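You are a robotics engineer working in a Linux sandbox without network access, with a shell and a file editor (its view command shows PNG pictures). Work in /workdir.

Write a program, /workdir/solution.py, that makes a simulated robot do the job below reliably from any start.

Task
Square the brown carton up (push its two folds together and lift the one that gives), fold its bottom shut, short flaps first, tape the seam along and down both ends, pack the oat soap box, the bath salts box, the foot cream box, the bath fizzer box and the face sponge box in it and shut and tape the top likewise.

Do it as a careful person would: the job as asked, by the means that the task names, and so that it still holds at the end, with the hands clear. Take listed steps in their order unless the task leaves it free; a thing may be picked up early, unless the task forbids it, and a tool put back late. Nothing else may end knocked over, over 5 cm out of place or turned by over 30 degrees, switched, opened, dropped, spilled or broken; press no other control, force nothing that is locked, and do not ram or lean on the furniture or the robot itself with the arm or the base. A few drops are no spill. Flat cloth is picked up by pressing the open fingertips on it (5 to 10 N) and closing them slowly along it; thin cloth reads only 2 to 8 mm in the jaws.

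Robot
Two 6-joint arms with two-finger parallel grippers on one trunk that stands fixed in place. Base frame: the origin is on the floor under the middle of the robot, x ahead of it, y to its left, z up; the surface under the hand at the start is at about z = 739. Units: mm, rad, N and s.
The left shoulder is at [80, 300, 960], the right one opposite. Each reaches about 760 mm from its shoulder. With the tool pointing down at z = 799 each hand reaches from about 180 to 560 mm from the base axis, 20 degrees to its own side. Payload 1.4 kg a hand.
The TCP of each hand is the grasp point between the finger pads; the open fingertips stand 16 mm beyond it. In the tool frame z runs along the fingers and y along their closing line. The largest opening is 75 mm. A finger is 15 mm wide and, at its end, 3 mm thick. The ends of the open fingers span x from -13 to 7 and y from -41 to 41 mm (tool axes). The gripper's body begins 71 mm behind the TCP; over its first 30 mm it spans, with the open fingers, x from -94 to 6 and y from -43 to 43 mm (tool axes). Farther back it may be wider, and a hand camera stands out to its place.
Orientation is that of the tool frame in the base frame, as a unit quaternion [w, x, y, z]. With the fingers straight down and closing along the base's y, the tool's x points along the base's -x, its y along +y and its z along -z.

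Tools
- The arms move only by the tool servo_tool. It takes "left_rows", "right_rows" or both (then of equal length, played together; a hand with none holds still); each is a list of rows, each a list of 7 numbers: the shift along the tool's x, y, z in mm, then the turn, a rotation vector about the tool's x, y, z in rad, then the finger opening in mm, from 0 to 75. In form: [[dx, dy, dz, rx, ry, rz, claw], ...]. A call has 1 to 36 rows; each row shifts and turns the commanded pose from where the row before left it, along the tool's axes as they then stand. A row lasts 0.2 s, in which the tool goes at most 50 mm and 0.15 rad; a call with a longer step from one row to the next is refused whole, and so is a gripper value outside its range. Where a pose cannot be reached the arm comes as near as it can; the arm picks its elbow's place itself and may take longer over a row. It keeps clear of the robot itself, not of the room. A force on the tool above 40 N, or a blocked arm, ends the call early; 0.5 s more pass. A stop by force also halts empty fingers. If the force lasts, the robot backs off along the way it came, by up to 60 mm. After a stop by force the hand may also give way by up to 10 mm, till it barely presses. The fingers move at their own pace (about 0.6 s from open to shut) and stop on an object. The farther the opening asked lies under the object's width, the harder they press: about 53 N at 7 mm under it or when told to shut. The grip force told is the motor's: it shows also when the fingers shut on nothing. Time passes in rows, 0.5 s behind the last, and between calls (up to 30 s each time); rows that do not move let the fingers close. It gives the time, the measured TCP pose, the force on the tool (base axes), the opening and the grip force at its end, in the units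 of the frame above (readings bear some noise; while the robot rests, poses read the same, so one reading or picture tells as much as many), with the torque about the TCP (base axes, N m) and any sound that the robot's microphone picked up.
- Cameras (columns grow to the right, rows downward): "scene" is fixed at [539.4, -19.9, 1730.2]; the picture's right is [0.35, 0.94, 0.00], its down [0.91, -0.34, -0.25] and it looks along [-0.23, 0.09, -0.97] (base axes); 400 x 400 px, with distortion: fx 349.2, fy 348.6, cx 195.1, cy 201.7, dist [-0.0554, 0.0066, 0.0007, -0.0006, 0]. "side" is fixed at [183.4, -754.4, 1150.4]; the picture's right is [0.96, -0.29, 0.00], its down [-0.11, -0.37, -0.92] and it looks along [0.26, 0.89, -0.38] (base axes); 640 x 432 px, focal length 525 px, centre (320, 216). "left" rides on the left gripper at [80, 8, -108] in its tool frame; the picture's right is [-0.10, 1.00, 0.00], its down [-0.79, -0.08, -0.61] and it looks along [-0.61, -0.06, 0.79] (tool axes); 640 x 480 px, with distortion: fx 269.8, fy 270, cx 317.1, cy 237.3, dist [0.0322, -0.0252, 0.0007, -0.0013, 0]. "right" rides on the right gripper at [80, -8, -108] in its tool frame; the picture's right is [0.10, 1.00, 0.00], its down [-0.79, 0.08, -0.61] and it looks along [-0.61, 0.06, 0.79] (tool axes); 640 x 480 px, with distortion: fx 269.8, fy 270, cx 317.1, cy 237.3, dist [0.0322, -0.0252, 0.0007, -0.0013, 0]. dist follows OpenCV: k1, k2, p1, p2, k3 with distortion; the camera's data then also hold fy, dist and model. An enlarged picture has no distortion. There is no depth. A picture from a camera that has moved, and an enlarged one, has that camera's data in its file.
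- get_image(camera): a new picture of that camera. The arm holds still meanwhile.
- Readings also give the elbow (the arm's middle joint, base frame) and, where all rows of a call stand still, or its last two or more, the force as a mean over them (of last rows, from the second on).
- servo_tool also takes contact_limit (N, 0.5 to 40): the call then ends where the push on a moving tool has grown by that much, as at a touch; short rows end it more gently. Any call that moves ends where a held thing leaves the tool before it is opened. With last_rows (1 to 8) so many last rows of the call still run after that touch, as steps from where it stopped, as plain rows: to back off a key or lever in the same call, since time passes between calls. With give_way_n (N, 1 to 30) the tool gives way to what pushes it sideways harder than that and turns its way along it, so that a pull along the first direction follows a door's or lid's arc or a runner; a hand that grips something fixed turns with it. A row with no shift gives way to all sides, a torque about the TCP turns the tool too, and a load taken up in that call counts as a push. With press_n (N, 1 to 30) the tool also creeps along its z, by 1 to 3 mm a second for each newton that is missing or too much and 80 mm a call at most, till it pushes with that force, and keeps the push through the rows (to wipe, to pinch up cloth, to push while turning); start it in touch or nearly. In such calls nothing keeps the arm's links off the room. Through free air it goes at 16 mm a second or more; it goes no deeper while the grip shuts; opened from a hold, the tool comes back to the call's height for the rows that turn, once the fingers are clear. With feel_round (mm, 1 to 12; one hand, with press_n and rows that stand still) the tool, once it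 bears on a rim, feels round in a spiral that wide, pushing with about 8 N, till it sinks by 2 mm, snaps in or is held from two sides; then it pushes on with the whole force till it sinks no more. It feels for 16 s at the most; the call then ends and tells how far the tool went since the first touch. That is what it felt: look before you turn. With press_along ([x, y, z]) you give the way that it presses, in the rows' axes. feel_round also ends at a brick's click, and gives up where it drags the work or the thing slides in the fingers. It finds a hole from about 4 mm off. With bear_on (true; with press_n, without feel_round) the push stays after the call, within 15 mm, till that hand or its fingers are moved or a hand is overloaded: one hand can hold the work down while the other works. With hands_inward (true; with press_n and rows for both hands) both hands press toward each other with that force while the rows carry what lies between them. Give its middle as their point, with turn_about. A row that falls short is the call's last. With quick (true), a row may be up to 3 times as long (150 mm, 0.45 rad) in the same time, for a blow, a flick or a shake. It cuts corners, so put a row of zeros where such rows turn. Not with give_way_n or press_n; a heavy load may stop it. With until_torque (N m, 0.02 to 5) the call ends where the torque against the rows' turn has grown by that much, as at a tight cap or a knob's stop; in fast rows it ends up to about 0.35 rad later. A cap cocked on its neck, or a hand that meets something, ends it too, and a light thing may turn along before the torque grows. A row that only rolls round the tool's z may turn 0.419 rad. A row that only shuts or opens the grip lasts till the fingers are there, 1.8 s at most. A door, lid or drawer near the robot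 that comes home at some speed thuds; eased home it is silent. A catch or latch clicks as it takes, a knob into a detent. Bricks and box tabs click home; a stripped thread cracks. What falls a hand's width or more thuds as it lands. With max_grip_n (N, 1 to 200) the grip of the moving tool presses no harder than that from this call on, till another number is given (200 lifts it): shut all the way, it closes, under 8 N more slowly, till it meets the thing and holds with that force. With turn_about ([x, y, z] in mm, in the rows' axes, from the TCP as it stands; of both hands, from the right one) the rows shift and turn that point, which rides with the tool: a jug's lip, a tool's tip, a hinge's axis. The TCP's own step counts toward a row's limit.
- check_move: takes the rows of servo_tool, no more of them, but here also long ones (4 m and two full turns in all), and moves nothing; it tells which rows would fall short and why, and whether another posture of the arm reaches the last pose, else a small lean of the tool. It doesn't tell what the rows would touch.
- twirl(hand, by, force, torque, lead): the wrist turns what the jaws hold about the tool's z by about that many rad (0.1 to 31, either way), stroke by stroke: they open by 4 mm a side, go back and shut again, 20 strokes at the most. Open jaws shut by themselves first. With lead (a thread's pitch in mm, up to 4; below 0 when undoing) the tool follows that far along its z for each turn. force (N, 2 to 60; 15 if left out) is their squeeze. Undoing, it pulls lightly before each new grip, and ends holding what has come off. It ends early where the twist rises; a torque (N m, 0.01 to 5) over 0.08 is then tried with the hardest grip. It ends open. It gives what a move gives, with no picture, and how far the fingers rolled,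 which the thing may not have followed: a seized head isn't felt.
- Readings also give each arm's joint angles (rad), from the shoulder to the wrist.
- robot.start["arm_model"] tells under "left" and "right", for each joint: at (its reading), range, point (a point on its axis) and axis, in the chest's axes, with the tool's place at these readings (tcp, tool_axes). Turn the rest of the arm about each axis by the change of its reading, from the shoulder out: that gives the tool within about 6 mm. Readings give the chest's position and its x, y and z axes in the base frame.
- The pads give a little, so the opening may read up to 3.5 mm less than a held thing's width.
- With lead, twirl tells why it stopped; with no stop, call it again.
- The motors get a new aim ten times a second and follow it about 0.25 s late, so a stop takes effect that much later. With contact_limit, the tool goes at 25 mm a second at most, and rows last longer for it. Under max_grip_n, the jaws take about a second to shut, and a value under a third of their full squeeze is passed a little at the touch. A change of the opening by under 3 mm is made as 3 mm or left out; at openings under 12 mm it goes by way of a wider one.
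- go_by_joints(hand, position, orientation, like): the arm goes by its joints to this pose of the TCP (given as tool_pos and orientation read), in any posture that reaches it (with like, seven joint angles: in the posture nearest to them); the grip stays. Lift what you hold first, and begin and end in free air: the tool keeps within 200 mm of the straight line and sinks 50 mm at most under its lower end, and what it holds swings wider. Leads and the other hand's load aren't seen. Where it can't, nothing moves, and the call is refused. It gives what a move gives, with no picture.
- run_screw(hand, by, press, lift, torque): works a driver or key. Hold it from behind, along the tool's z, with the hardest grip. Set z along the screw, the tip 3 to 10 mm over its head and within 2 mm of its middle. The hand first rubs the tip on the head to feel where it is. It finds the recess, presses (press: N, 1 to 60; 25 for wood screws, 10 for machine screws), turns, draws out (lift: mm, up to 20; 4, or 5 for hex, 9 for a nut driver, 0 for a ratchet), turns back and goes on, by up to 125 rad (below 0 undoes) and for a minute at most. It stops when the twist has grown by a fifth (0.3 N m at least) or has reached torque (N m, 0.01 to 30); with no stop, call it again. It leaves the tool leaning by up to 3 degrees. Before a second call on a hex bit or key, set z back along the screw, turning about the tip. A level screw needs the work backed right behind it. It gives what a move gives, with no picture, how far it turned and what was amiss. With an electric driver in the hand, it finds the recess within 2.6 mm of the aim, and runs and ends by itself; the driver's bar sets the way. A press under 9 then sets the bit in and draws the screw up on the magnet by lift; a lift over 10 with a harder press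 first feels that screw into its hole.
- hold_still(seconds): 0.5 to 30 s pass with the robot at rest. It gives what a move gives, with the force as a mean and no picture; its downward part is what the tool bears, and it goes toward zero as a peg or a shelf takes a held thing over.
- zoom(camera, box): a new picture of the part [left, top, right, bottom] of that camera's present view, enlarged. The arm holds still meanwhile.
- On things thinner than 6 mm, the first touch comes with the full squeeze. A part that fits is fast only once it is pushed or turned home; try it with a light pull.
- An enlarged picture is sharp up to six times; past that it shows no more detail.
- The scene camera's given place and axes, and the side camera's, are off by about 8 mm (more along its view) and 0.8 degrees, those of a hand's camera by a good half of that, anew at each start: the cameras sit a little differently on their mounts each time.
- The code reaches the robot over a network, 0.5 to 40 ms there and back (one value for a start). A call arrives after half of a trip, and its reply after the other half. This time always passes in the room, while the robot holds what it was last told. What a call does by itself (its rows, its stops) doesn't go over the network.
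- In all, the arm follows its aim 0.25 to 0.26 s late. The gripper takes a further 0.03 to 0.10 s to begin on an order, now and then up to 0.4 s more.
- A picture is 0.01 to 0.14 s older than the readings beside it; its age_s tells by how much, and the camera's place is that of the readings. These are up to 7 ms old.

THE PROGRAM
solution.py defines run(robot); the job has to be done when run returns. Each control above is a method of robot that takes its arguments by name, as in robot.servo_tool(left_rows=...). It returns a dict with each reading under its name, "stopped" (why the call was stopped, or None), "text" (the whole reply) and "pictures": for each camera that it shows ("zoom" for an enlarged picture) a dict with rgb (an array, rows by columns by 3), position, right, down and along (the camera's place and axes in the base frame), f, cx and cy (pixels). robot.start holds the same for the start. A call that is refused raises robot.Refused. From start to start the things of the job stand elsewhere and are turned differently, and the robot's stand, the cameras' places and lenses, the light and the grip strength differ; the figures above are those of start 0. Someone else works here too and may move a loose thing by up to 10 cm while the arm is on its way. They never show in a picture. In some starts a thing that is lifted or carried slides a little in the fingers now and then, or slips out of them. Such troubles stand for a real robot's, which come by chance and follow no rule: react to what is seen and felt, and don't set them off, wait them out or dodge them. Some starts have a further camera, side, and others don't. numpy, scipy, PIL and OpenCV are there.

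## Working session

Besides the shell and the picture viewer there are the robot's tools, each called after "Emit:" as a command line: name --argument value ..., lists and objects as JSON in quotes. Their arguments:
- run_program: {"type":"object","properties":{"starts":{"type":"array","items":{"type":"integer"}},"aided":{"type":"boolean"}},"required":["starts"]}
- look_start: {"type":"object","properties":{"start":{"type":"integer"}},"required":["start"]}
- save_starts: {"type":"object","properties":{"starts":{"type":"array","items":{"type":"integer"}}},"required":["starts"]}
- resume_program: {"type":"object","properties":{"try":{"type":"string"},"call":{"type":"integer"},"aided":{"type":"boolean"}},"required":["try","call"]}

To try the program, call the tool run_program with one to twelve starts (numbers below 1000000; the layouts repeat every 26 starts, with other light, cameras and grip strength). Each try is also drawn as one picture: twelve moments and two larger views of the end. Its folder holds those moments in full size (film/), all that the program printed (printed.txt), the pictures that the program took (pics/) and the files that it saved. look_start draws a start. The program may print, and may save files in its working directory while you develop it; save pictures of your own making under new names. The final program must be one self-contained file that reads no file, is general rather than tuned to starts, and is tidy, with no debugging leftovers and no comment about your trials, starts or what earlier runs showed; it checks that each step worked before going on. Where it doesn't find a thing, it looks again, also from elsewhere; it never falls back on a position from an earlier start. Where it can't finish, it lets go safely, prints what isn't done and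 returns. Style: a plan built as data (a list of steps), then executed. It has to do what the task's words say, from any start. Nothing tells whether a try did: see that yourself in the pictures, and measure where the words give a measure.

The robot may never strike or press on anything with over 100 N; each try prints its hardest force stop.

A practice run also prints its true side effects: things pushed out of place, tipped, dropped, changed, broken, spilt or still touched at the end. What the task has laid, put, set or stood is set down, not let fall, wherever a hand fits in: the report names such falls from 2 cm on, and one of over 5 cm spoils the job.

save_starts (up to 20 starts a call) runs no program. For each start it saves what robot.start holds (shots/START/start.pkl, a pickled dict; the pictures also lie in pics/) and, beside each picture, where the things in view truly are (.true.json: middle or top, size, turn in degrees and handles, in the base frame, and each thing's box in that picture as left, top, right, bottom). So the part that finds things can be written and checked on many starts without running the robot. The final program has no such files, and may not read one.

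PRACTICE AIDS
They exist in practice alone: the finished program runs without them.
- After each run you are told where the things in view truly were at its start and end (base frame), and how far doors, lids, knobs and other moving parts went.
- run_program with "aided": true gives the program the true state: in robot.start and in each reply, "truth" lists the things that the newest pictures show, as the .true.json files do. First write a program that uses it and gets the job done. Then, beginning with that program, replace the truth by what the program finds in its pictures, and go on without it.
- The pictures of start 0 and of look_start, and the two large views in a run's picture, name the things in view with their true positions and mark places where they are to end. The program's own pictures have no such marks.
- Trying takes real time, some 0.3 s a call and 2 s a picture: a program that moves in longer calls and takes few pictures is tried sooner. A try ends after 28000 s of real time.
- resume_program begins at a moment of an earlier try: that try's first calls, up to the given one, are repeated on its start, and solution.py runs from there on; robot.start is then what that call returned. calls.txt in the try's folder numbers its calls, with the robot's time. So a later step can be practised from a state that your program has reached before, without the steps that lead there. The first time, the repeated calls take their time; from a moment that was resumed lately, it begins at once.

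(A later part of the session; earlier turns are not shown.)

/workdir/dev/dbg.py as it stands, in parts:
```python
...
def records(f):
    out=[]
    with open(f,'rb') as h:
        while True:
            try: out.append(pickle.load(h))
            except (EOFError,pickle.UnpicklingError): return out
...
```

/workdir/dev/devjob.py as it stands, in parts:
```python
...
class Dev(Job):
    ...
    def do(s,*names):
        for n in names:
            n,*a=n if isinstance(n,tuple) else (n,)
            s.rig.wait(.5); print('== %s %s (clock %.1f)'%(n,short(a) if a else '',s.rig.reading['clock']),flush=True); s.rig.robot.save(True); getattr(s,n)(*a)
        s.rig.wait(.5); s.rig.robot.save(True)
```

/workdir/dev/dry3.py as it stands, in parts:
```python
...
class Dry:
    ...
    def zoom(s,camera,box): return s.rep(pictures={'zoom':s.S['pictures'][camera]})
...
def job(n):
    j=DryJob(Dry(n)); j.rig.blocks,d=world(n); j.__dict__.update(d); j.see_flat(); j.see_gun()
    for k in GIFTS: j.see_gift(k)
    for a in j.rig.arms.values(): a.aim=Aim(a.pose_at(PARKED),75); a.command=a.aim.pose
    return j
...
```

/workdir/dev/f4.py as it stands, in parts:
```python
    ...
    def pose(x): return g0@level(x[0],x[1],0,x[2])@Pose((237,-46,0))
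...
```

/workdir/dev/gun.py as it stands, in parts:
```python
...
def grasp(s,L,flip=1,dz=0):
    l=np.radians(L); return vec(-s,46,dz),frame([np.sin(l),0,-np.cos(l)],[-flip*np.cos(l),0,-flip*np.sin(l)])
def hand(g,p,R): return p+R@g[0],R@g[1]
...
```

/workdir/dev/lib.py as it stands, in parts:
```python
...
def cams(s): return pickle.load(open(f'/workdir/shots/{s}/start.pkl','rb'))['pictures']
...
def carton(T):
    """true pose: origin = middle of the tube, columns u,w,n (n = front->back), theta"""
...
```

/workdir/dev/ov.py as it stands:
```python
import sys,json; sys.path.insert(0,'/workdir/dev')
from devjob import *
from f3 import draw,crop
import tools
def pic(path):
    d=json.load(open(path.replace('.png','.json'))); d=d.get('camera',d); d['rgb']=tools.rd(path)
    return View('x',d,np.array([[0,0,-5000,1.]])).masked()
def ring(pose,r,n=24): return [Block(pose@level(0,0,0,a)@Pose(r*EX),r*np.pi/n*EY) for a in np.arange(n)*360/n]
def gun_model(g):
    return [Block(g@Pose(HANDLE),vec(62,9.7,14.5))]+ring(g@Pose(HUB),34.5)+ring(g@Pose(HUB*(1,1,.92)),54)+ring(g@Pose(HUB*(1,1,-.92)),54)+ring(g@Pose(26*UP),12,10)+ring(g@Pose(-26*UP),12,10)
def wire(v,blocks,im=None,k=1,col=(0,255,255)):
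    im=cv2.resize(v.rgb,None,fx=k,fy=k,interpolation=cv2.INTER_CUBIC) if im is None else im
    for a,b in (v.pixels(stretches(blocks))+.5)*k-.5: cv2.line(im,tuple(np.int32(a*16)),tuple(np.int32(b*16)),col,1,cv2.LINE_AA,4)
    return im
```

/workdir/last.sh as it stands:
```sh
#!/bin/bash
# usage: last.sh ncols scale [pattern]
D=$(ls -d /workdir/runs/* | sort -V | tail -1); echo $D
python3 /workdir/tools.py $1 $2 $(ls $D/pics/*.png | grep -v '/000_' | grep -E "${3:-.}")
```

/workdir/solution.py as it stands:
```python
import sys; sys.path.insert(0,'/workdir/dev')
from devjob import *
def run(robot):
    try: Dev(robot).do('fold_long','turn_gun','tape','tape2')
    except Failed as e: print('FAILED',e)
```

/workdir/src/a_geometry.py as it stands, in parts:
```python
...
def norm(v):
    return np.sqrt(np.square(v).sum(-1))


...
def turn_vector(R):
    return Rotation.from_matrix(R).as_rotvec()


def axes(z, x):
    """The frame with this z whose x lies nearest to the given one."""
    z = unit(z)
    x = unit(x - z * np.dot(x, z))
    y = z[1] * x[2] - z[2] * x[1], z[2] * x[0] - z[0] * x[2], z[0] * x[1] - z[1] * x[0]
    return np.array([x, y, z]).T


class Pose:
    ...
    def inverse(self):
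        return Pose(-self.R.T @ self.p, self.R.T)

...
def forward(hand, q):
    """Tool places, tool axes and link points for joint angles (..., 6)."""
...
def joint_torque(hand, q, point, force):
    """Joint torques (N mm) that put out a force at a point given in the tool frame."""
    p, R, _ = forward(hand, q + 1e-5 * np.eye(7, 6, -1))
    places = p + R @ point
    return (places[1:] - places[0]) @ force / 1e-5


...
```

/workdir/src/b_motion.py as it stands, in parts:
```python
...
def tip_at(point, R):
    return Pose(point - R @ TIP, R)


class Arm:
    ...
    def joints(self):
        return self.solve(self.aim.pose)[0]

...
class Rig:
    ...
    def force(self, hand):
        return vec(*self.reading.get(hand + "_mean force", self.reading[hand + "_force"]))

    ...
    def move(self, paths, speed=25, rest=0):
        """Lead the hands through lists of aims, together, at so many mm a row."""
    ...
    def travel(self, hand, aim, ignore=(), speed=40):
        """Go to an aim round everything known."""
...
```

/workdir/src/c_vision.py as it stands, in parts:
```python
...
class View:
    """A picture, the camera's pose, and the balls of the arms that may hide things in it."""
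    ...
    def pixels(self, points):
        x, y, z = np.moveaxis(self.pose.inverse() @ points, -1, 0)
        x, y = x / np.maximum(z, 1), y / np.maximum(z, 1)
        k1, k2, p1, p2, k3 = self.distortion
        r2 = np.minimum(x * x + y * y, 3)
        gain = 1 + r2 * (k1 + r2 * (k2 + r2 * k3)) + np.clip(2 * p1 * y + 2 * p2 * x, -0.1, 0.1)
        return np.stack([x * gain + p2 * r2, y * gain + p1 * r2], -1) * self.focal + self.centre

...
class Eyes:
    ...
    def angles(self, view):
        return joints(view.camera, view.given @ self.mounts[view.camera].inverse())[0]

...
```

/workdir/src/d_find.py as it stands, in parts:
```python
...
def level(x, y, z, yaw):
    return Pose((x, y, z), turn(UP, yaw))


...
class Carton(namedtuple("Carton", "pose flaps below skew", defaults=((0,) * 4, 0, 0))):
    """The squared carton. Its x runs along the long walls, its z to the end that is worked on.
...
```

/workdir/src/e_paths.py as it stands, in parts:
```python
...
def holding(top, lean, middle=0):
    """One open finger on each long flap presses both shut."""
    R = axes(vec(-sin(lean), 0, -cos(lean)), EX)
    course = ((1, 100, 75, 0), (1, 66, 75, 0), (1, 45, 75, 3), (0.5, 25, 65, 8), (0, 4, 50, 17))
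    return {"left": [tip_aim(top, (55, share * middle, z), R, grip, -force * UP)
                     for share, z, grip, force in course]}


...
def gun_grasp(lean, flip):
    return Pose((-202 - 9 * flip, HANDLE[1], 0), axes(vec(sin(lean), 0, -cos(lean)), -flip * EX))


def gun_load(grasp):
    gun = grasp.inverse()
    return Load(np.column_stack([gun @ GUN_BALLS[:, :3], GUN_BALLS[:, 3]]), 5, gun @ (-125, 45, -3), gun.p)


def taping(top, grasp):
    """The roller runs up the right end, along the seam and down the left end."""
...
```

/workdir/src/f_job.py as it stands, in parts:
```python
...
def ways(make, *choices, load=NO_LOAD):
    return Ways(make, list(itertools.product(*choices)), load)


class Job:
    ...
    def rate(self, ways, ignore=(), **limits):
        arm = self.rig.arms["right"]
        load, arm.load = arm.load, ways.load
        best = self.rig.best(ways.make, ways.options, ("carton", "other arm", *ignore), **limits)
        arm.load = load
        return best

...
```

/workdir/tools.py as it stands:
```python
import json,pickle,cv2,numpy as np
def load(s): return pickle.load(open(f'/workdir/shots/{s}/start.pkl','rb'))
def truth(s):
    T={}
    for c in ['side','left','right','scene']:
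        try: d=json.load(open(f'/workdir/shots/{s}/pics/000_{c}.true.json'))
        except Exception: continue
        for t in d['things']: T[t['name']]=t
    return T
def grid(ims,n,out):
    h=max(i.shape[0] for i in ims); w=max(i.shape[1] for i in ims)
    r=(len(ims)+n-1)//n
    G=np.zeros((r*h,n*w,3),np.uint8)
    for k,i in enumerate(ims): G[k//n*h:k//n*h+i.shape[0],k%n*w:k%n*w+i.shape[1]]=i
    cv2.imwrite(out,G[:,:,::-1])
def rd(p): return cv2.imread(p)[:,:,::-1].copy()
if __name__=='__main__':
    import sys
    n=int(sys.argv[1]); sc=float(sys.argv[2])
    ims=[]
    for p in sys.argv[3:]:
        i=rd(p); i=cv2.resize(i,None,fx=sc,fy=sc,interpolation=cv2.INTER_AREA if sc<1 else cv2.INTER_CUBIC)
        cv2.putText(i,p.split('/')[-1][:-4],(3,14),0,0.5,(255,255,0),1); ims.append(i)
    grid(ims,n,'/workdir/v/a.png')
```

View /workdir/v/a.png

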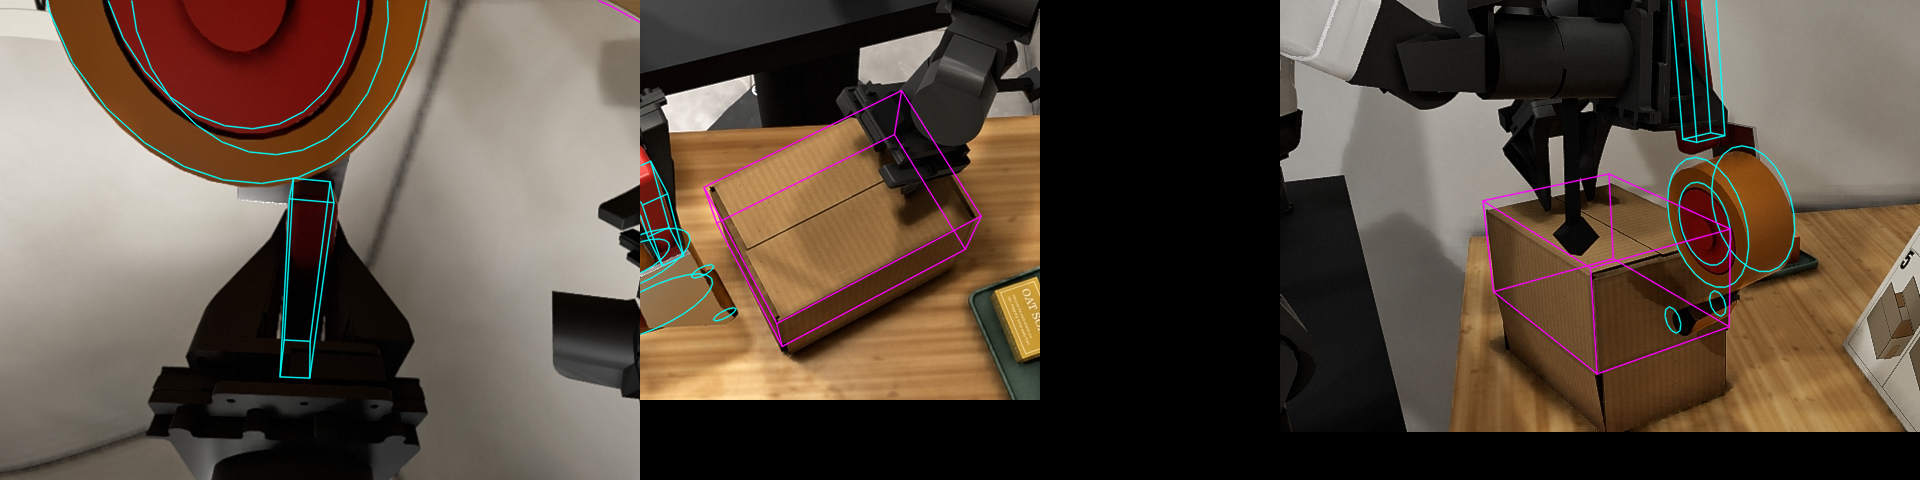

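```bash
cd /workdir && ls runs/049_start4 runs/050_start4; for r in 048 049 050 051; do echo "--- $r"; cat runs/${r}_start4/printed.txt | cut -c1-200 | head -30; done; cat runs/049_start4/solution.py 2>/dev/null | head -40
```

```text
runs/049_start4:
calls.txt
film
film.png
pics
printed.txt
solution.py
state2.pkl

runs/050_start4:
calls.txt
film
film.png
pics
printed.txt
solution.py
state2.pkl
--- 048
s L e[ 4 11  6] F[ 1  1 17] w50 R e[5 4 5] F[-5  1 -5] w22 c[ 429 -118  863] u-40 w-89 th88 kb83 fb90 lb90 rb90 ft3
  >> heard: rip
Traceback (most recent call last):
  File "solution.py", line 12, in run
    rig.move({h:[Aim(p@g,0,-n*(4+6*n[2])) for p,n in L[a:b]]},8,rest=2); zs(rig,top@(-70,0,0)); snap(rig,b,(230,130,430,290))
                                                                         ~~^^^^^^^^^^^^^^^^^^^
  File "solution.py", line 5, in zs
    import tools
ModuleNotFoundError: No module named 'tools'
--- 049
s L e[ 4 11  6] F[ 1  1 17] w50 R e[5 4 5] F[-5  1 -5] w22 c[ 429 -119  863] u-41 w-89 th88 kb83 fb90 lb90 rb90
  >> heard: rip
1 L e[ 4 14  2] F[ 0  1 20] w50 R e[-7 11  5] F[ 5 -3 -3] w22 c[ 429 -119  863] u-41 w-89 th88 kb90 fb90 lb90 rb90
  >> heard: rip
3 L e[ 4 14  2] F[-1  1 20] w50 R e[-47  37   3] F[-2  1 -5] w22 c[ 429 -118  863] u-40 w-89 th88 kb90 fb90 lb90 rb90
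  >> heard: snap, rip
6 L e[ 4 14  2] F[ 0  1 20] w50 R e[-27  13 -12] F[0 1 4] w22 c[ 429 -118  863] u-40 w-89 th88 kb90 fb90 lb90 rb90
7 L e[ 4 14  2] F[ 0  1 20] w50 R e[  2 -10 -12] F[ 2 -1  4] w22 c[ 429 -118  863] u-40 w-89 th88 kb90 fb90 lb90 rb90
  >> heard: rip
8 L e[ 4 14  2] F[ 0  0 20] w50 R e[  4 -14 -12] F[ 2 -1  4] w22 c[ 429 -118  863] u-40 w-89 th88 kb90 fb90 lb90 rb90
--- 050
s L e[ 4 14  2] F[ 0  0 19] w50 R e[  5 -14 -12] F[ 0 -1  3] w22 c[ 429 -118  863] u-40 w-89 th88 kb90 fb90 lb90 rb90
light R e[8 2 3] F[ 2  0 -3] w22 c[ 429 -118  863] u-40 w-89 th88 kb90 fb90 lb90 rb90
up12 R e[7 3 5] F[ 0  0 -5] w22 c[ 429 -118  863] u-40 w-89 th88 kb90 fb90 lb90 rb90
up20 R e[5 3 4] F[-1  0 -5] w22 c[ 429 -118  863] u-40 w-89 th88 kb90 fb90 lb90 rb90
up30 R e[5 3 7] F[-1  0 -5] w22 c[ 429 -118  863] u-40 w-89 th88 kb90 fb90 lb90 rb90
up45 R e[5 3 7] F[-1  0 -6] w22 c[ 429 -118  863] u-40 w-89 th88 kb90 fb90 lb90 rb90
up65 R e[6 4 7] F[-2  0 -5] w22 c[ 429 -118  863] u-40 w-89 th88 kb90 fb90 lb90 rb90
  >> heard: snap
up90 R e[4 3 6] F[-2  0 -6] w22 c[ 429 -118  863] u-40 w-89 th88 kb90 fb90 lb90 rb90
  >> heard: rip
down R e[-1  1  1] F[1 0 2] w22 c[ 430 -118  863] u-40 w-89 th88 kb90 fb90 lb90 rb90
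fw R e[ 9 -6  1] F[ 2 -1  2] w22 c[ 430 -118  863] u-40 w-89 th88 kb90 fb90 lb90 rb90
left off L e[ 1  0 -1] F[-1  3 -1] w50 R e[ 8 -4  1] F[ 1 -1  1] w22 c[ 428 -114  863] u-38 w-89 th88 kb90 fb90 lb90 rb90
  >> heard: rip, rip
40 R e[ 3 -2  1] F[1 0 1] w22 c[ 428 -114  863] u-38 w-89 th88 kb90 fb90 lb90 rb90
  >> heard: rip, rip
80 R e[ 0 -3 -1] F[0 0 1] w22 c[ 428 -114  863] u-38 w-89 th88 kb90 fb90 lb90 rb90
lam0 R e[7 0 3] F[-1  0 -1] w22 c[ 428 -114  863] u-38 w-89 th88 kb90 fb90 lb90 rb90
lam-15 R e[7 1 5] F[-1  0 -1] w22 c[ 428 -114  863] u-38 w-89 th88 kb90 fb90 lb90 rb90 ft2
lam-30 R e[6 2 7] F[-2  0  0] w22 c[ 427 -114  863] u-38 w-89 th88 kb90 fb90 lb90 rb90
off R e[5 4 5] F[ 0  0 -5] w22 c[ 428 -114  863] u-38 w-89 th88 kb90 fb90 lb90 rb90
--- 051
s L e[ 2  0 -1] F[ 0 -1 -1] w0 R e[5 4 5] F[-1 -1 -4] w22 c[ 428 -114  863] u-38 w-89 th88 kb90 fb90 lb90 rb90
down R e[1 1 1] F[ 0  1 -1] w22 c[ 428 -114  863] u-37 w-89 th88 kb90 fb90 lb90 rb90
edge R e[-2 -1  0] F[ 0  0 -2] w22 c[ 428 -114  863] u-37 w-89 th88 kb90 fb90 lb90 rb90
out R e[2 1 5] F[ 0 -1 -4] w22 c[ 428 -114  863] u-37 w-89 th88 kb90 fb90 lb90 rb90
low R e[3 5 8] F[ 0  0 -3] w22 c[ 428 -114  863] u-37 w-89 th88 kb90 fb90 lb90 rb90
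137 R e[2 6 5] F[ 0  1 -3] w22 c[ 428 -114  863] u-37 w-89 th88 kb90 fb90 lb90 rb90
130 R e[2 7 6] F[ 0  1 -4] w22 c[ 428 -115  863] u-38 w-89 th88 kb90 fb90 lb90 rb90
123 R e[ 1 10  6] F[ 0  1 -3] w22 c[ 432 -117  863] u-38 w-89 th88 kb90 fb90 lb90 rb90
116 R e[3 9 6] F[ 0  1 -4] w22 c[ 438 -122  863] u-38 w-89 th88 kb90 fb90 lb90 rb90
109 R e[ 3 11  7] F[ 0  2 -4] w22 c[ 443 -125  863] u-38 w-89 th88 kb90 fb90 lb90 rb90
  >> heard: snap
away R e[3 5 6] F[ 0 -1 -4] w22 c[ 443 -125  863] u-38 w-89 th88 kb90 fb90 lb90 rb90
away R e[4 7 6] F[ 0  1 -5] w22 c[ 443 -125  863] u-38 w-89 th88 kb90 fb90 lb90 rb90
up R e[3 6 9] F[-1 -1 -5] w22 c[ 443 -125  863] u-38 w-89 th88 kb90 fb90 lb90 rb90
import sys; sys.path.insert(0,'/workdir/dev')
from acts import *
from lib import proj,cams
def zs(rig,p,half=50):
    import tools
    u,v=proj(tools.load(4)['pictures']['scene'],p); rig.robot.zoom(camera='scene',box=[int(u-half),int(v-half),int(u+half),int(v+half)])
def run(robot):
    rig=rig_of(robot); snap(rig,'s',None); c,th=true_carton(rig); top=top_frame(c); h='right'
    a=rig.arms['left'].aim; rig.move({'left':Aim(tip_at(a.pose@TIP,turn(top.R[:,0],7)@a.pose.R),a.grip,-UP*18)})
    g=gun_grasp(195,22,-1); L=tape_line(top)
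    for a,b in ((0,1),(1,3),(3,6),(6,7),(7,8)):
        rig.move({h:[Aim(p@g,0,-n*(4+6*n[2])) for p,n in L[a:b]]},8,rest=2); zs(rig,top@(-70,0,0)); snap(rig,b,(230,130,430,290))
```

```bash
cd /workdir && cat runs/050_start4/solution.py runs/051_start4/solution.py | cut -c1-220; grep -n "def tape_line" -A14 dev/acts.py; ls runs/050_start4/pics/*.png runs/051_start4/pics/*.png | sed 's#.*/##' | tr '\n' ' '
```

```text
import sys; sys.path.insert(0,'/workdir/dev')
from acts import *
def run(robot):
    rig=rig_of(robot); snap(rig,'s',None); c,th=true_carton(rig); top=top_frame(c); h='right'; B=(200,110,420,280)
    g=gun_grasp(195,22,-1); X=top.R[:,0]
    def go(x,z,lam,F,n,box=None): rig.move({h:Aim(gun_at(top@(x,0,z),X,lam)@g,0,-UP*F)},8,rest=2); snap(rig,n,box,[h])
    go(-20,3,5,1,'light')
    for z in (12,20,30,45,65,90): go(-20,z,5,0,'up%d'%z,B if z in (20,45,90) else None)
    go(-20,3,5,5,'down'); go(0,3,5,5,'fw',B)
    rig.shift('left',UP*70,speed=8); snap(rig,'left off',B); park(rig,'left')
    go(40,3,15,5,'40'); go(80,3,30,5,'80',B)
    for lam in (0,-15,-30): go(85,3,lam,4,'lam%d'%lam)
    go(85,40,0,0,'off',B)
import sys; sys.path.insert(0,'/workdir/dev')
from acts import *
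def run(robot):
    rig=rig_of(robot); snap(rig,'s',None); c,th=true_carton(rig); top=top_frame(c); h='right'
    g=gun_grasp(195,22,-1); X=top.R[:,0]
    view(rig,'left',top@(114,0,-25),top@(230,-200,10))
    def go(x,z,lam,F,n,pic=False):
        rig.move({h:Aim(gun_at(top@(x,-8,z),X,lam)@g,0,-UP*F)},8,rest=2)
        if pic: rig.robot.zoom(camera='left',box=[220,150,420,330])
        snap(rig,n,None,[h])
    go(85,3,30,3,'down'); go(105,3,35,3,'edge',1); go(145,-5,35,0,'out',1); go(145,-62,35,0,'low',1)
    for x in (137,130,123,116,109): go(x,-62,35,0,x,1)
    go(150,-62,35,0,'away',1); go(165,-20,20,0,"away",1)
    go(130,90,15,0,'up',1)
82:def tape_line(top,lam0=5,lam1=62,down=50):
83-    """(roller centre, normal, lambda)"""
84-    L=[(vec(-126,0,-down),-EX,lam0),(vec(-126,0,-20),-EX,lam0)]
85-    for a in (0,30,60,90): n=vec(-cos(a),0,sin(a)); L.append((vec(-114,0,3)+12*n,n,lam0))
86-    for x in (-70,-30,10,60): L.append((vec(x,0,15),UP,np.interp(x,(-30,114),(lam0,lam1))))
87-    for a in (90,60,30,0): n=vec(cos(a),0,sin(a)); L.append((vec(114,0,3)+12*n,n,lam1))
88-    L+=[(vec(126,0,-20),EX,lam1),(vec(126,0,-down),EX,lam1)]
89-    return [(gun_at(top@p,top.R[:,0],l),top.R@n) for p,n,l in L]
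90-def long_flaps(rig,top):
91-    s,o,P=pair(rig,lambda h,*o:long_path(top,h,*o),[(R,) for R in TURNS],['carton']); print('long',s,[(R[0][:,2],R[0][:,0]) for R in o])
92-    for h in ('right','left'): rig.travel(h,P[h][0])
93-    for a,b in ((1,4),(4,6),(6,8)): rig.move({h:P[h][a:b] for h in SIDE},10,rest=2); snap(rig,b)
94-    rig.move({h:[w._replace(force=ZERO) for w in P[h][-2:1:-1]] for h in SIDE},15); snap(rig,'back')
95-def pair(rig,make,options,ignore,keep=8):
96-    best={}
301_scene.png 302_scene.png 304_scene.png 306_scene.png 308_zoom.png 309_scene.png 311_scene.png 313_zoom.png 314_scene.png 316_scene.png 318_zoom.png 319_scene.png 321_scene.png 323_zoom.png 324_scene.png 326_zoom.png 327_scene.png 330_scene.png 332_zoom.png 333_scene.png 335_scene.png 337_scene.png 339_scene.png 341_zoom.png 342_scene.png 345_scene.png 346_scene.png 348_left.png 350_scene.png 352_zoom.png 353_scene.png 355_zoom.png 356_scene.png 358_zoom.png 359_scene.png 361_zoom.png 362_scene.png 364_zoom.png 365_scene.png 367_zoom.png 368_scene.png 370_zoom.png 371_scene.png 373_zoom.png 374_scene.png 376_zoom.png 377_scene.png 379_zoom.png 380_scene.png 382_zoom.png 383_scene.png 
```

```bash
cd /workdir
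cat > solution.py <<'E'
import sys; sys.path.insert(0,'/workdir/dev')
from devjob import *
class X(Dev):
    def go(s,x,z,fx,fz,lam=5,pic=False,y=0,speed=6):
        top=s.carton.top; gun=Pose((x,y,z),axes(EY,vec(-sin(lam),0,-cos(lam))))
        s.rig.move({'right':Aim(top@gun@s.grasp,0,top.R@vec(fx,0,fz))},speed,rest=2)
        print((x,z,fx,fz),'at',(top.inverse()@s.rig.pose('right')@s.grasp.inverse()).p.round(),'F',(-(s.rig.force('right')+5*UP)@top.R).round(1),flush=True)
        if pic:
            v=View('side',s.rig.cams['side'],None); at=top@(min(x,0)*.5-50,0,-10); h=130*v.focal[0]/norm(at-v.pose.p); u,w=v.pixels(at)
            s.rig.robot.zoom(camera='side',box=[int(u-h),int(w-h*.67),int(u+h),int(w+h*.67)])
    def a(s):
        s.rig.travel('right',taping(s.carton.top,s.grasp)['right'][0])
        for f in (0,1,2,3,4,5): s.go(-126,-62,f,0,y=10,pic=f==5)
    def b(s):
        s.go(-126,-62,1,0,y=10); s.go(-126,-35,1,0,y=10,pic=1); s.go(-126,-10,.3,0,y=10,pic=1); s.go(-130,5,0,0,y=10,pic=1); s.go(-128,25,0,0,y=10,pic=1)
        s.go(-90,30,0,0,y=10,pic=1)
        for f in (0,1,2,3,4,5): s.go(-90,15,0,-f,y=10,pic=f in(1,5))
        s.go(-60,15,0,-1,y=10,pic=1); s.go(-30,15,0,-1,y=10,pic=1); s.go(0,15,0,-4,y=10,pic=1)
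def run(robot): X(robot).do('a','b')
E
```

```text
(no output)
```

Emit:
resume_program --try "061_start4" --call 171 --aided true

```text
start 4: the program ran to its end; ended at 390 s after 36 calls; force stops 0; side effects: parcel back bottom is still touched; parcel front bottom is still touched; parcel gun is still touched; picture: runs/062_start4/film.png
truly, at the start (base frame, mm): brown carton middle [420.0, -104.0, 738.0], turned -93.0 degrees; oat soap box middle [530.0, 124.0, 759.0], turned 3.0 degrees; brown carton inside top [375.0, -101.0, 815.0], turned -93.0 degrees; bath salts box middle [524.0, 213.0, 762.0], turned 8.0 degrees; foot cream box middle [625.0, 177.0, 759.0], turned -83.0 degrees; bath fizzer box middle [709.0, 139.0, 763.0], turned -89.0 degrees; face sponge box middle [699.0, 228.0, 758.0], turned -80.0 degrees; brown carton left bottom flap middle [337.0, -64.0, 745.0], turned to 0.0 degrees (shut 90.0, open 0.0); brown carton front bottom flap middle [331.0, -99.0, 738.0], turned to 0.0 degrees (shut 90.0, open 0.0); brown carton left wall middle [422.0, -69.0, 745.0], turned to 2.0 degrees (shut 90.0, open 0.0); brown carton back bottom flap middle [322.0, -248.0, 747.0], turned to 0.0 degrees (shut 90.0, open 0.0); brown carton back wall middle [411.0, -254.0, 747.0], turned to 178.0 degrees (shut 90.0, open 0.0); brown carton right bottom flap middle [324.0, -283.0, 741.0], turned to -0.0 degrees (shut 90.0, open 0.0); brown carton left top flap middle [507.0, -74.0, 745.0], turned to 0.0 degrees (shut 90.0, open 0.0); brown carton front top flap middle [508.0, -109.0, 738.0], turned to 0.0 degrees (shut 90.0, open 0.0); brown carton right wall middle [409.0, -289.0, 741.0], turned to 2.0 degrees (shut 90.0,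 open 0.0)
truly, at the end (base frame, mm): brown carton middle [316.0, -73.0, 863.0], turned -77.0 degrees; oat soap box middle [530.0, 124.0, 759.0], turned 3.0 degrees; brown carton inside top [391.0, -56.0, 907.0], turned -77.0 degrees; bath salts box middle [524.0, 213.0, 762.0], turned 8.0 degrees; foot cream box middle [625.0, 177.0, 759.0], turned -83.0 degrees; bath fizzer box middle [709.0, 139.0, 763.0], turned -89.0 degrees; face sponge box middle [699.0, 228.0, 758.0], turned -80.0 degrees; brown carton left bottom flap middle [374.0, 14.0, 909.0], turned to 90.5 degrees (shut 90.0, open 0.0); brown carton front bottom flap middle [353.0, -64.0, 913.0], turned to 90.3 degrees (shut 90.0, open 0.0); red tape gun middle [384.0, -103.0, 1074.0], turned -41.0 degrees; brown carton left wall middle [367.0, 52.0, 863.0], turned to 88.7 degrees (shut 90.0, open 0.0); brown carton back bottom flap middle [429.0, -50.0, 913.0], turned to 90.3 degrees (shut 90.0, open 0.0); brown carton back wall middle [467.0, -42.0, 863.0], turned to 91.3 degrees (shut 90.0, open 0.0); brown carton right bottom flap middle [408.0, -129.0, 909.0], turned to 90.6 degrees (shut 90.0, open 0.0); brown carton left top flap middle [367.0, 52.0, 778.0], turned to 0.1 degrees (shut 90.0, open 0.0); brown carton front top flap middle [321.0, -72.0, 774.0], turned to 7.3 degrees (shut 90.0, open 0.0)
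truly, parts that move: brown carton left bottom flap turns from 90 (shut) to 0 (open) degrees: 0 at the start, 0 to 90.5 on the way, 90.5 at the end; brown carton front bottom flap turns from 90 (shut) to 0 (open) degrees: 0 at the start, 0 to 90.3 on the way, 90.3 at the end; brown carton left wall turns from 90 (shut) to 0 (open) degrees: 2 at the start, 2 to 89.6 on the way, 88.7 at the end; brown carton back bottom flap turns from 90 (shut) to 0 (open) degrees: 0 at the start, -0.8 to 90.3 on the way, 90.3 at the end; brown carton back wall turns from 90 (shut) to 0 (open) degrees: 178 at the start, 90.4 to 178 on the way, 91.3 at the end; brown carton right bottom flap turns from 90 (shut) to 0 (open) degrees: -0 at the start, -0 to 90.6 on the way, 90.6 at the end; brown carton left top flap turns from 90 (shut) to 0 (open) degrees: 0 at the start, 0 to 0.1 on the way, 0.1 at the end; brown carton front top flap turns from 90 (shut) to 0 (open) degrees: 0 at the start, -0.6 to 8.1 on the way, 7.3 at the end
== a  (clock 350.1)
(-126, -62, 0, 0) at [-126.    2.  -52.] F [ 0.3  0.4 -1.2]
(-126, -62, 1, 0) at [-124.    2.  -53.] F [ 0.7  1.  -1.6]
(-126, -62, 2, 0) at [-123.    3.  -53.] F [ 1.9  0.1 -1.2]
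(-126, -62, 3, 0) at [-122.    3.  -53.] F [ 2.6 -0.1 -0.8]
  >> heard: rip
(-126, -62, 4, 0) at [-122.    3.  -53.] F [ 3.8 -0.1 -0.7]
(-126, -62, 5, 0) at [-121.    2.  -53.] F [ 4.1 -0.2 -0.8]
== b  (clock 365.2)
(-126, -62, 1, 0) at [-124.    3.  -53.] F [ 0.3  0.1 -0.7]
(-126, -35, 1, 0) at [-124.    6.  -30.] F [ 0.8 -0.1  0.7]
(-126, -10, 0.3, 0) at [-124.    4.   -3.] F [ 0.4 -1.   0.1]
(-130, 5, 0, 0) at [-129.    4.   11.] F [-0.2  0.1 -0.3]
(-128, 25, 0, 0) at [-127.    4.   32.] F [ 0.5 -0.7  0.9]
(-90, 30, 0, 0) at [-89.   7.  36.] F [ 0.7 -0.6  0. ]
(-90, 15, 0, 0) at [-89.   6.  22.] F [ 0.5  0.8 -2.2]
(-90, 15, 0, -1) at [-91.  11.  15.] F [-0.1  0.4 -2. ]
(-90, 15, 0, -2) at [-91.  15.  11.] F [ 0.1 -0.1 -1. ]
(-90, 15, 0, -3) at [-92.  15.  11.] F [-0.   0.1 -3.1]
(-90, 15, 0, -4) at [-92.  16.  10.] F [ 0.  -0.7 -3.1]
  >> heard: snap, rip
(-90, 15, 0, -5) at [-92.  16.  10.] F [-0.1  0.2 -5.8]
(-60, 15, 0, -1) at [-61.  13.  13.] F [ 1.1 -0.6  1. ]
(-30, 15, 0, -1) at [-33.  13.  11.] F [ 1.2 -1.3  0. ]
(0, 15, 0, -4) at [-7. 15. 10.] F [ 1.  -0.8 -3.6]
```

```bash
cd /workdir && ./last.sh 4 0.6 zoom
```

```text
/workdir/runs/062_start4
```

View /workdir/v/a.png

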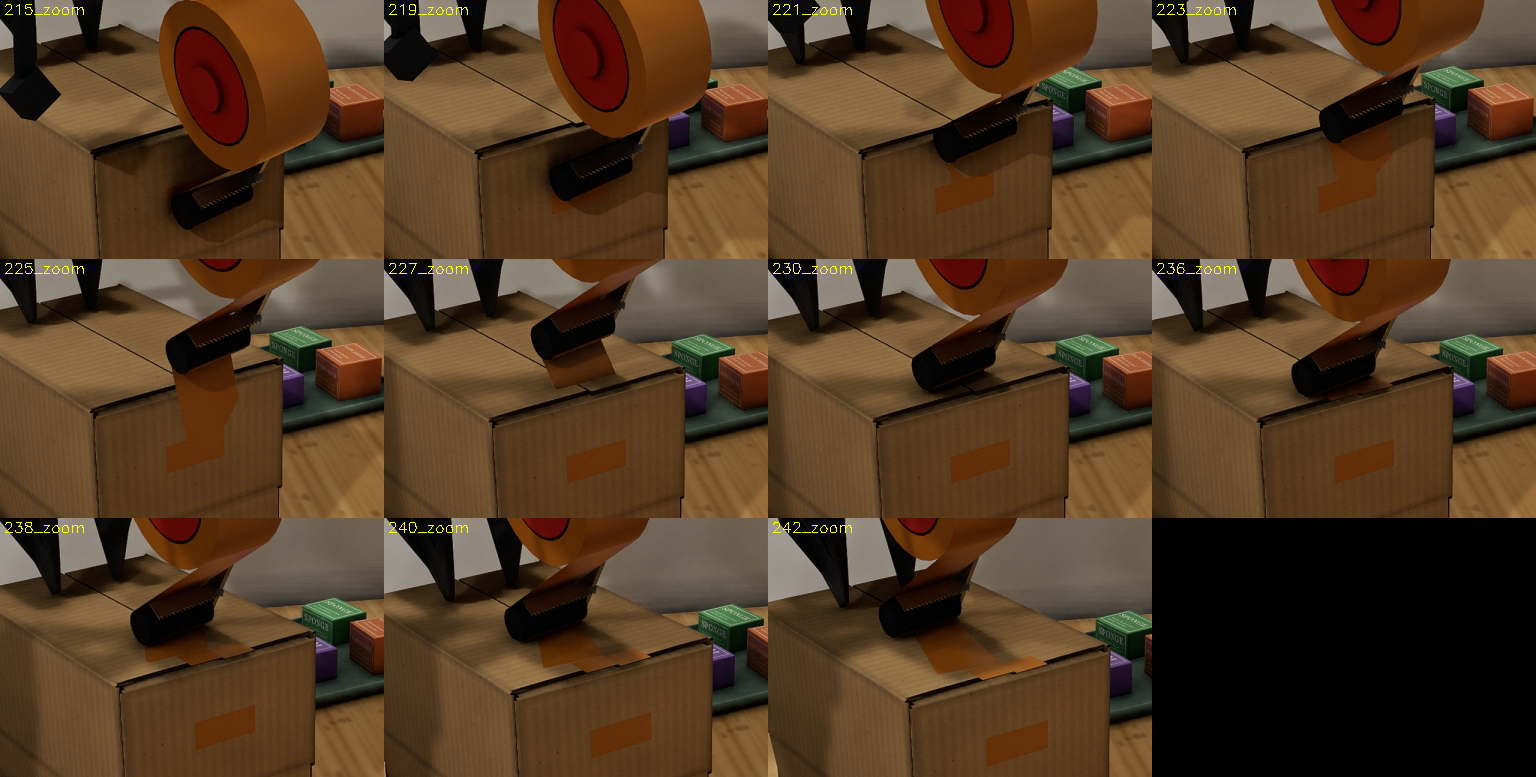

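```bash
cd /workdir && python3 tools.py 2 1.2 runs/062_start4/pics/{238,242}_zoom.png runs/050_start4/pics/{332,341}_zoom.png
```

```text
(no output)
```

View /workdir/v/a.png

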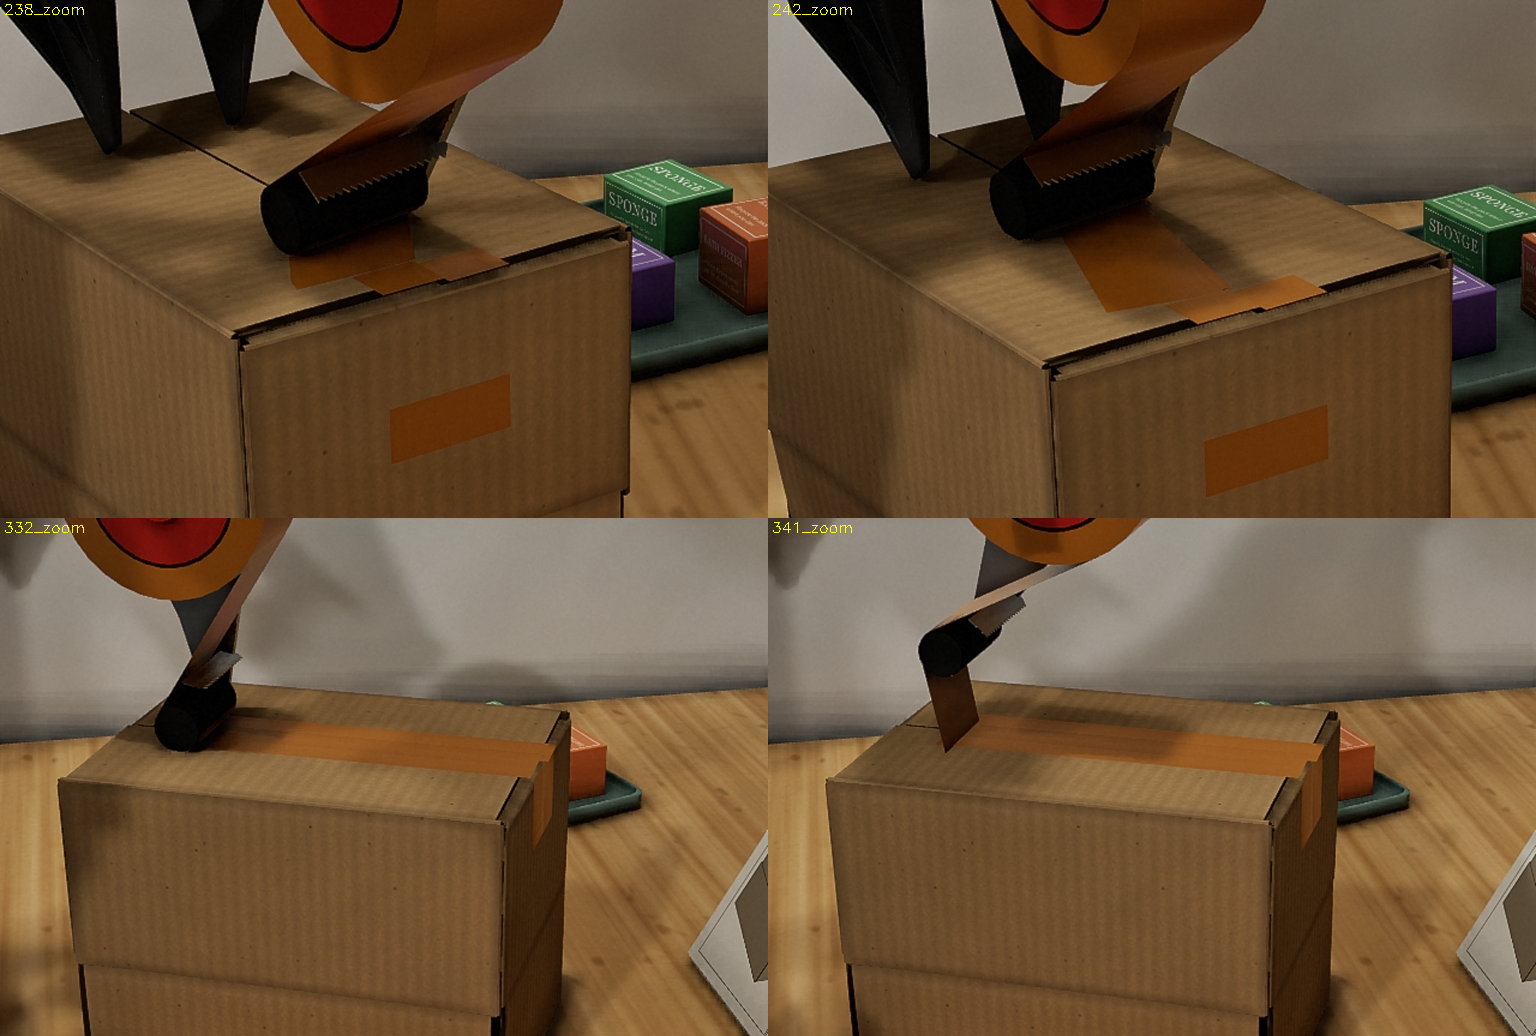

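```bash
cd /workdir && cat > /tmp/a.py <<'E'
import sys; sys.path.insert(0,'/workdir/dev')
from devjob import *
np.set_printoptions(precision=3)
for f in ('061','062'):
  for k,b,T in records('runs/%s_start4/state3.pkl'%f)[-3:]:
    rig=pickle.loads(b)['rig']
    for h in SIDE:
        a=rig.arms[h]; q=rig.angles(h); qc=joints(h,a.command)[0]
        F=-rig.force(h); M=-vec(*rig.reading[h+'_ft_torque'])*1000
        if norm(F)<3: continue
        p,R,_=forward(h,q+1e-5*np.eye(7,6,-1))
        tau=joint_torque(h,q,ZERO,F)+np.array([turn_vector(R[i+1]@R[0].T)@M/1e-5 for i in range(6)])
        print(f,k[0],h,'F',F,'\n  tau',tau/1000,'\n  dq ',qc-q,'\n  K*dq',(qc-q)*JOINT_STIFFNESS/1000,'\n  q-aim',q-a.joints())
E
python3 /tmp/a.py
```

```text
061 349.1 left F [  0.96   0.47 -18.04] 
  tau [-0.421  7.341  5.905  1.491  0.729 -0.05 ] 
  dq  [-0.002  0.089  0.064  0.127  0.061 -0.003] 
  K*dq [-0.172  7.091  5.092  1.267  0.607 -0.027] 
  q-aim [ 0.002 -0.001  0.008  0.025  0.004  0.002]
061 349.1 right F [-0.14 -0.19  4.67] 
  tau [-0.098 -1.788 -0.992  0.106 -0.565  0.019] 
  dq  [ 0.    -0.028 -0.022  0.028 -0.051  0.001] 
  K*dq [ 0.022 -2.23  -1.769  0.275 -0.513  0.01 ] 
  q-aim [-0.     0.004  0.009 -0.016 -0.015 -0.001]
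062 350.1 left F [  0.88   0.48 -17.78] 
  tau [-0.36   7.231  5.829  1.475  0.71  -0.091] 
  dq  [-0.002  0.088  0.065  0.126  0.061 -0.003] 
  K*dq [-0.191  7.039  5.192  1.262  0.605 -0.029] 
  q-aim [ 0.002 -0.001  0.006  0.025  0.004  0.002]
062 350.1 right F [-0.08 -0.39  4.61] 
  tau [-0.124 -1.755 -1.009  0.095 -0.551  0.023] 
  dq  [ 0.001 -0.028 -0.021  0.026 -0.051  0.001] 
  K*dq [ 0.041 -2.257 -1.653  0.264 -0.513  0.013] 
  q-aim [-0.001  0.004  0.007 -0.015 -0.015 -0.001]
062 365.2 left F [  0.82  -0.31 -18.09] 
  tau [-0.159  7.363  5.83   1.426  0.621 -0.006] 
  dq  [-0.001  0.09   0.062  0.13   0.063 -0.003] 
  K*dq [-0.111  7.17   4.944  1.296  0.627 -0.029] 
  q-aim [ 0.001 -0.002  0.009  0.022  0.002  0.002]
062 365.2 right F [-1.01  4.07  3.98] 
  tau [ 1.675 -1.471 -2.089 -1.089 -0.882  0.843] 
  dq  [ 0.02  -0.01  -0.038 -0.102 -0.094  0.096] 
  K*dq [ 1.634 -0.768 -3.026 -1.017 -0.941  0.958] 
  q-aim [ 0.002 -0.013  0.006 -0.031  0.001  0.012]
062 389.8 left F [  1.16   0.07 -17.84] 
  tau [-0.347  7.282  5.759  1.418  0.702 -0.053] 
  dq  [-0.001  0.089  0.062  0.129  0.063 -0.003] 
  K*dq [-0.114  7.128  4.998  1.295  0.627 -0.029] 
  q-aim [ 0.001 -0.002  0.009  0.022  0.002  0.002]
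```

```bash
cd /workdir
cat > dev/s3.py <<'E'
import sys; sys.path.insert(0,'/workdir/dev')
from dry3 import *
j=job(4); rig=j.rig
for k in list(rig.blocks):
    if k not in('table',): del rig.blocks[k]
g=gun_grasp(8,-1)
def gun(top,x,z,lam): return Aim(top@Pose((x,0,z),axes(EY,vec(-sin(lam),0,-cos(lam))))@g,0)
T=[R for R in TURNS if R[2,2]<-.6]
for zc in (126,54):
  print('centre height',zc)
  for az in (105,120,135,150,165):
    o='%d'%az
    for x in (400,460,520):
      o+=' |'
      for y in (-180,-100,-20,60):
        top=Carton(level(x,y,j.height+zc,az)).top
        R1=[gun(top,-156,-62,5),gun(top,-126,25,5),gun(top,-10,15,5)]
        R2=[gun(top,104,15,56),gun(top,126,-62,58),gun(top,150,50,58)]
        e1=j.rate(ways(lambda l:{'left':holding(top,l)['left'][::2],'right':R1},(35,25,45,15),load=gun_load(g)),['table'])[0]
        e2=j.rate(ways(lambda:{'right':R2},load=gun_load(g)),['table'])[0]
        e3=-1
        if min(e1,e2)>0:
            e3,opt,_=j.rate(ways(lambda a,b,R:{'left':[Aim(tip_at(top@(a,b,4),R),0)]*3,'right':R2},(60,0,-40),(-50,),T,load=gun_load(g)),['table'],enough=min(e2,.3)-1e-6,least=-.5)
        o+=' %2d/%2d/%2d'%tuple(np.clip(np.array([e1,e2,e3])*100,-9,99))
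    print(o,flush=True)
E
time python3 dev/s3.py
```

```text
centre height 126
105 | 26/28/-9 47/25/-9 51/-9/-9 57/-9/-9 |  1/41/-9 26/24/-9 44/-9/-9 50/-9/-9 | -9/53/-9 -2/12/-9 13/-9/-9 20/-9/-9
120 | 35/ 0/-9 65/-8/-9 66/-9/-9 75/-9/-9 | 13/53/-9 42/52/-9 63/31/-9 75/-9/-9 | -9/54/-9 15/65/-9 35/23/-9 47/-9/-9
135 | 33/-9/-9 63/-9/-9 75/-9/-9 68/-9/-9 | 15/26/18 47/15/15 73/ 4/-7 64/-2/-9 | -6/35/-9 23/49/-3 44/62/-9 34/36/-9
150 | 21/-9/-9 41/-9/-9 60/-9/-9 65/-9/-9 |  6/-4/-9 42/ 1/ 1 45/-9/-9 35/-9/-9 | -9/ 2/-9 13/27/27 12/46/32  3/44/ 0
165 |  0/-9/-9 22/-9/-9 38/-9/-9 34/-9/-9 | -9/-9/-9 11/-7/-9 12/ 8/ 8  2/-1/-9 | -9/-9/-9 -9/ 0/-9 -9/23/-9 -9/44/-9
centre height 54
105 | 32/28/-9 27/25/-9 31/-3/-9 45/-9/-9 | 24/41/-9 49/36/-9 53/-9/-9 65/-9/-9 | -4/53/-9 20/27/-9 38/-9/-9 47/-9/-9
120 | 45/-9/-9 48/-9/-9 49/-9/-9 59/-9/-9 | 37/22/-6 68/35/-8 69/35/-9 70/-4/-9 | 10/25/-9 39/44/-9 61/38/-9 74/-9/-9
135 | 42/-9/-9 56/-9/-9 66/-9/-9 50/-9/-9 | 39/-9/-9 65/-9/-9 75/-9/-9 72/-9/-9 | 15/ 0/-9 48/18/ 8 69/36/ 8 57/36/-9
150 | 23/-9/-9 41/-9/-9 44/-9/-9 44/-9/-9 | 26/-9/-9 42/-9/-9 59/-9/-9 59/-9/-9 |  9/-9/-9 36/-7/-9 35/13/13 25/18/-1
165 |  6/-9/-9 22/-9/-9 24/-9/-9 24/-9/-9 | 10/-9/-9 22/-9/-9 35/-9/-9 24/-9/-9 | -9/-9/-9 -1/-9/-9 -1/-9/-9 -9/ 4/-9
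real	0m13.372s
user	0m13.293s
sys	0m0.054s
```

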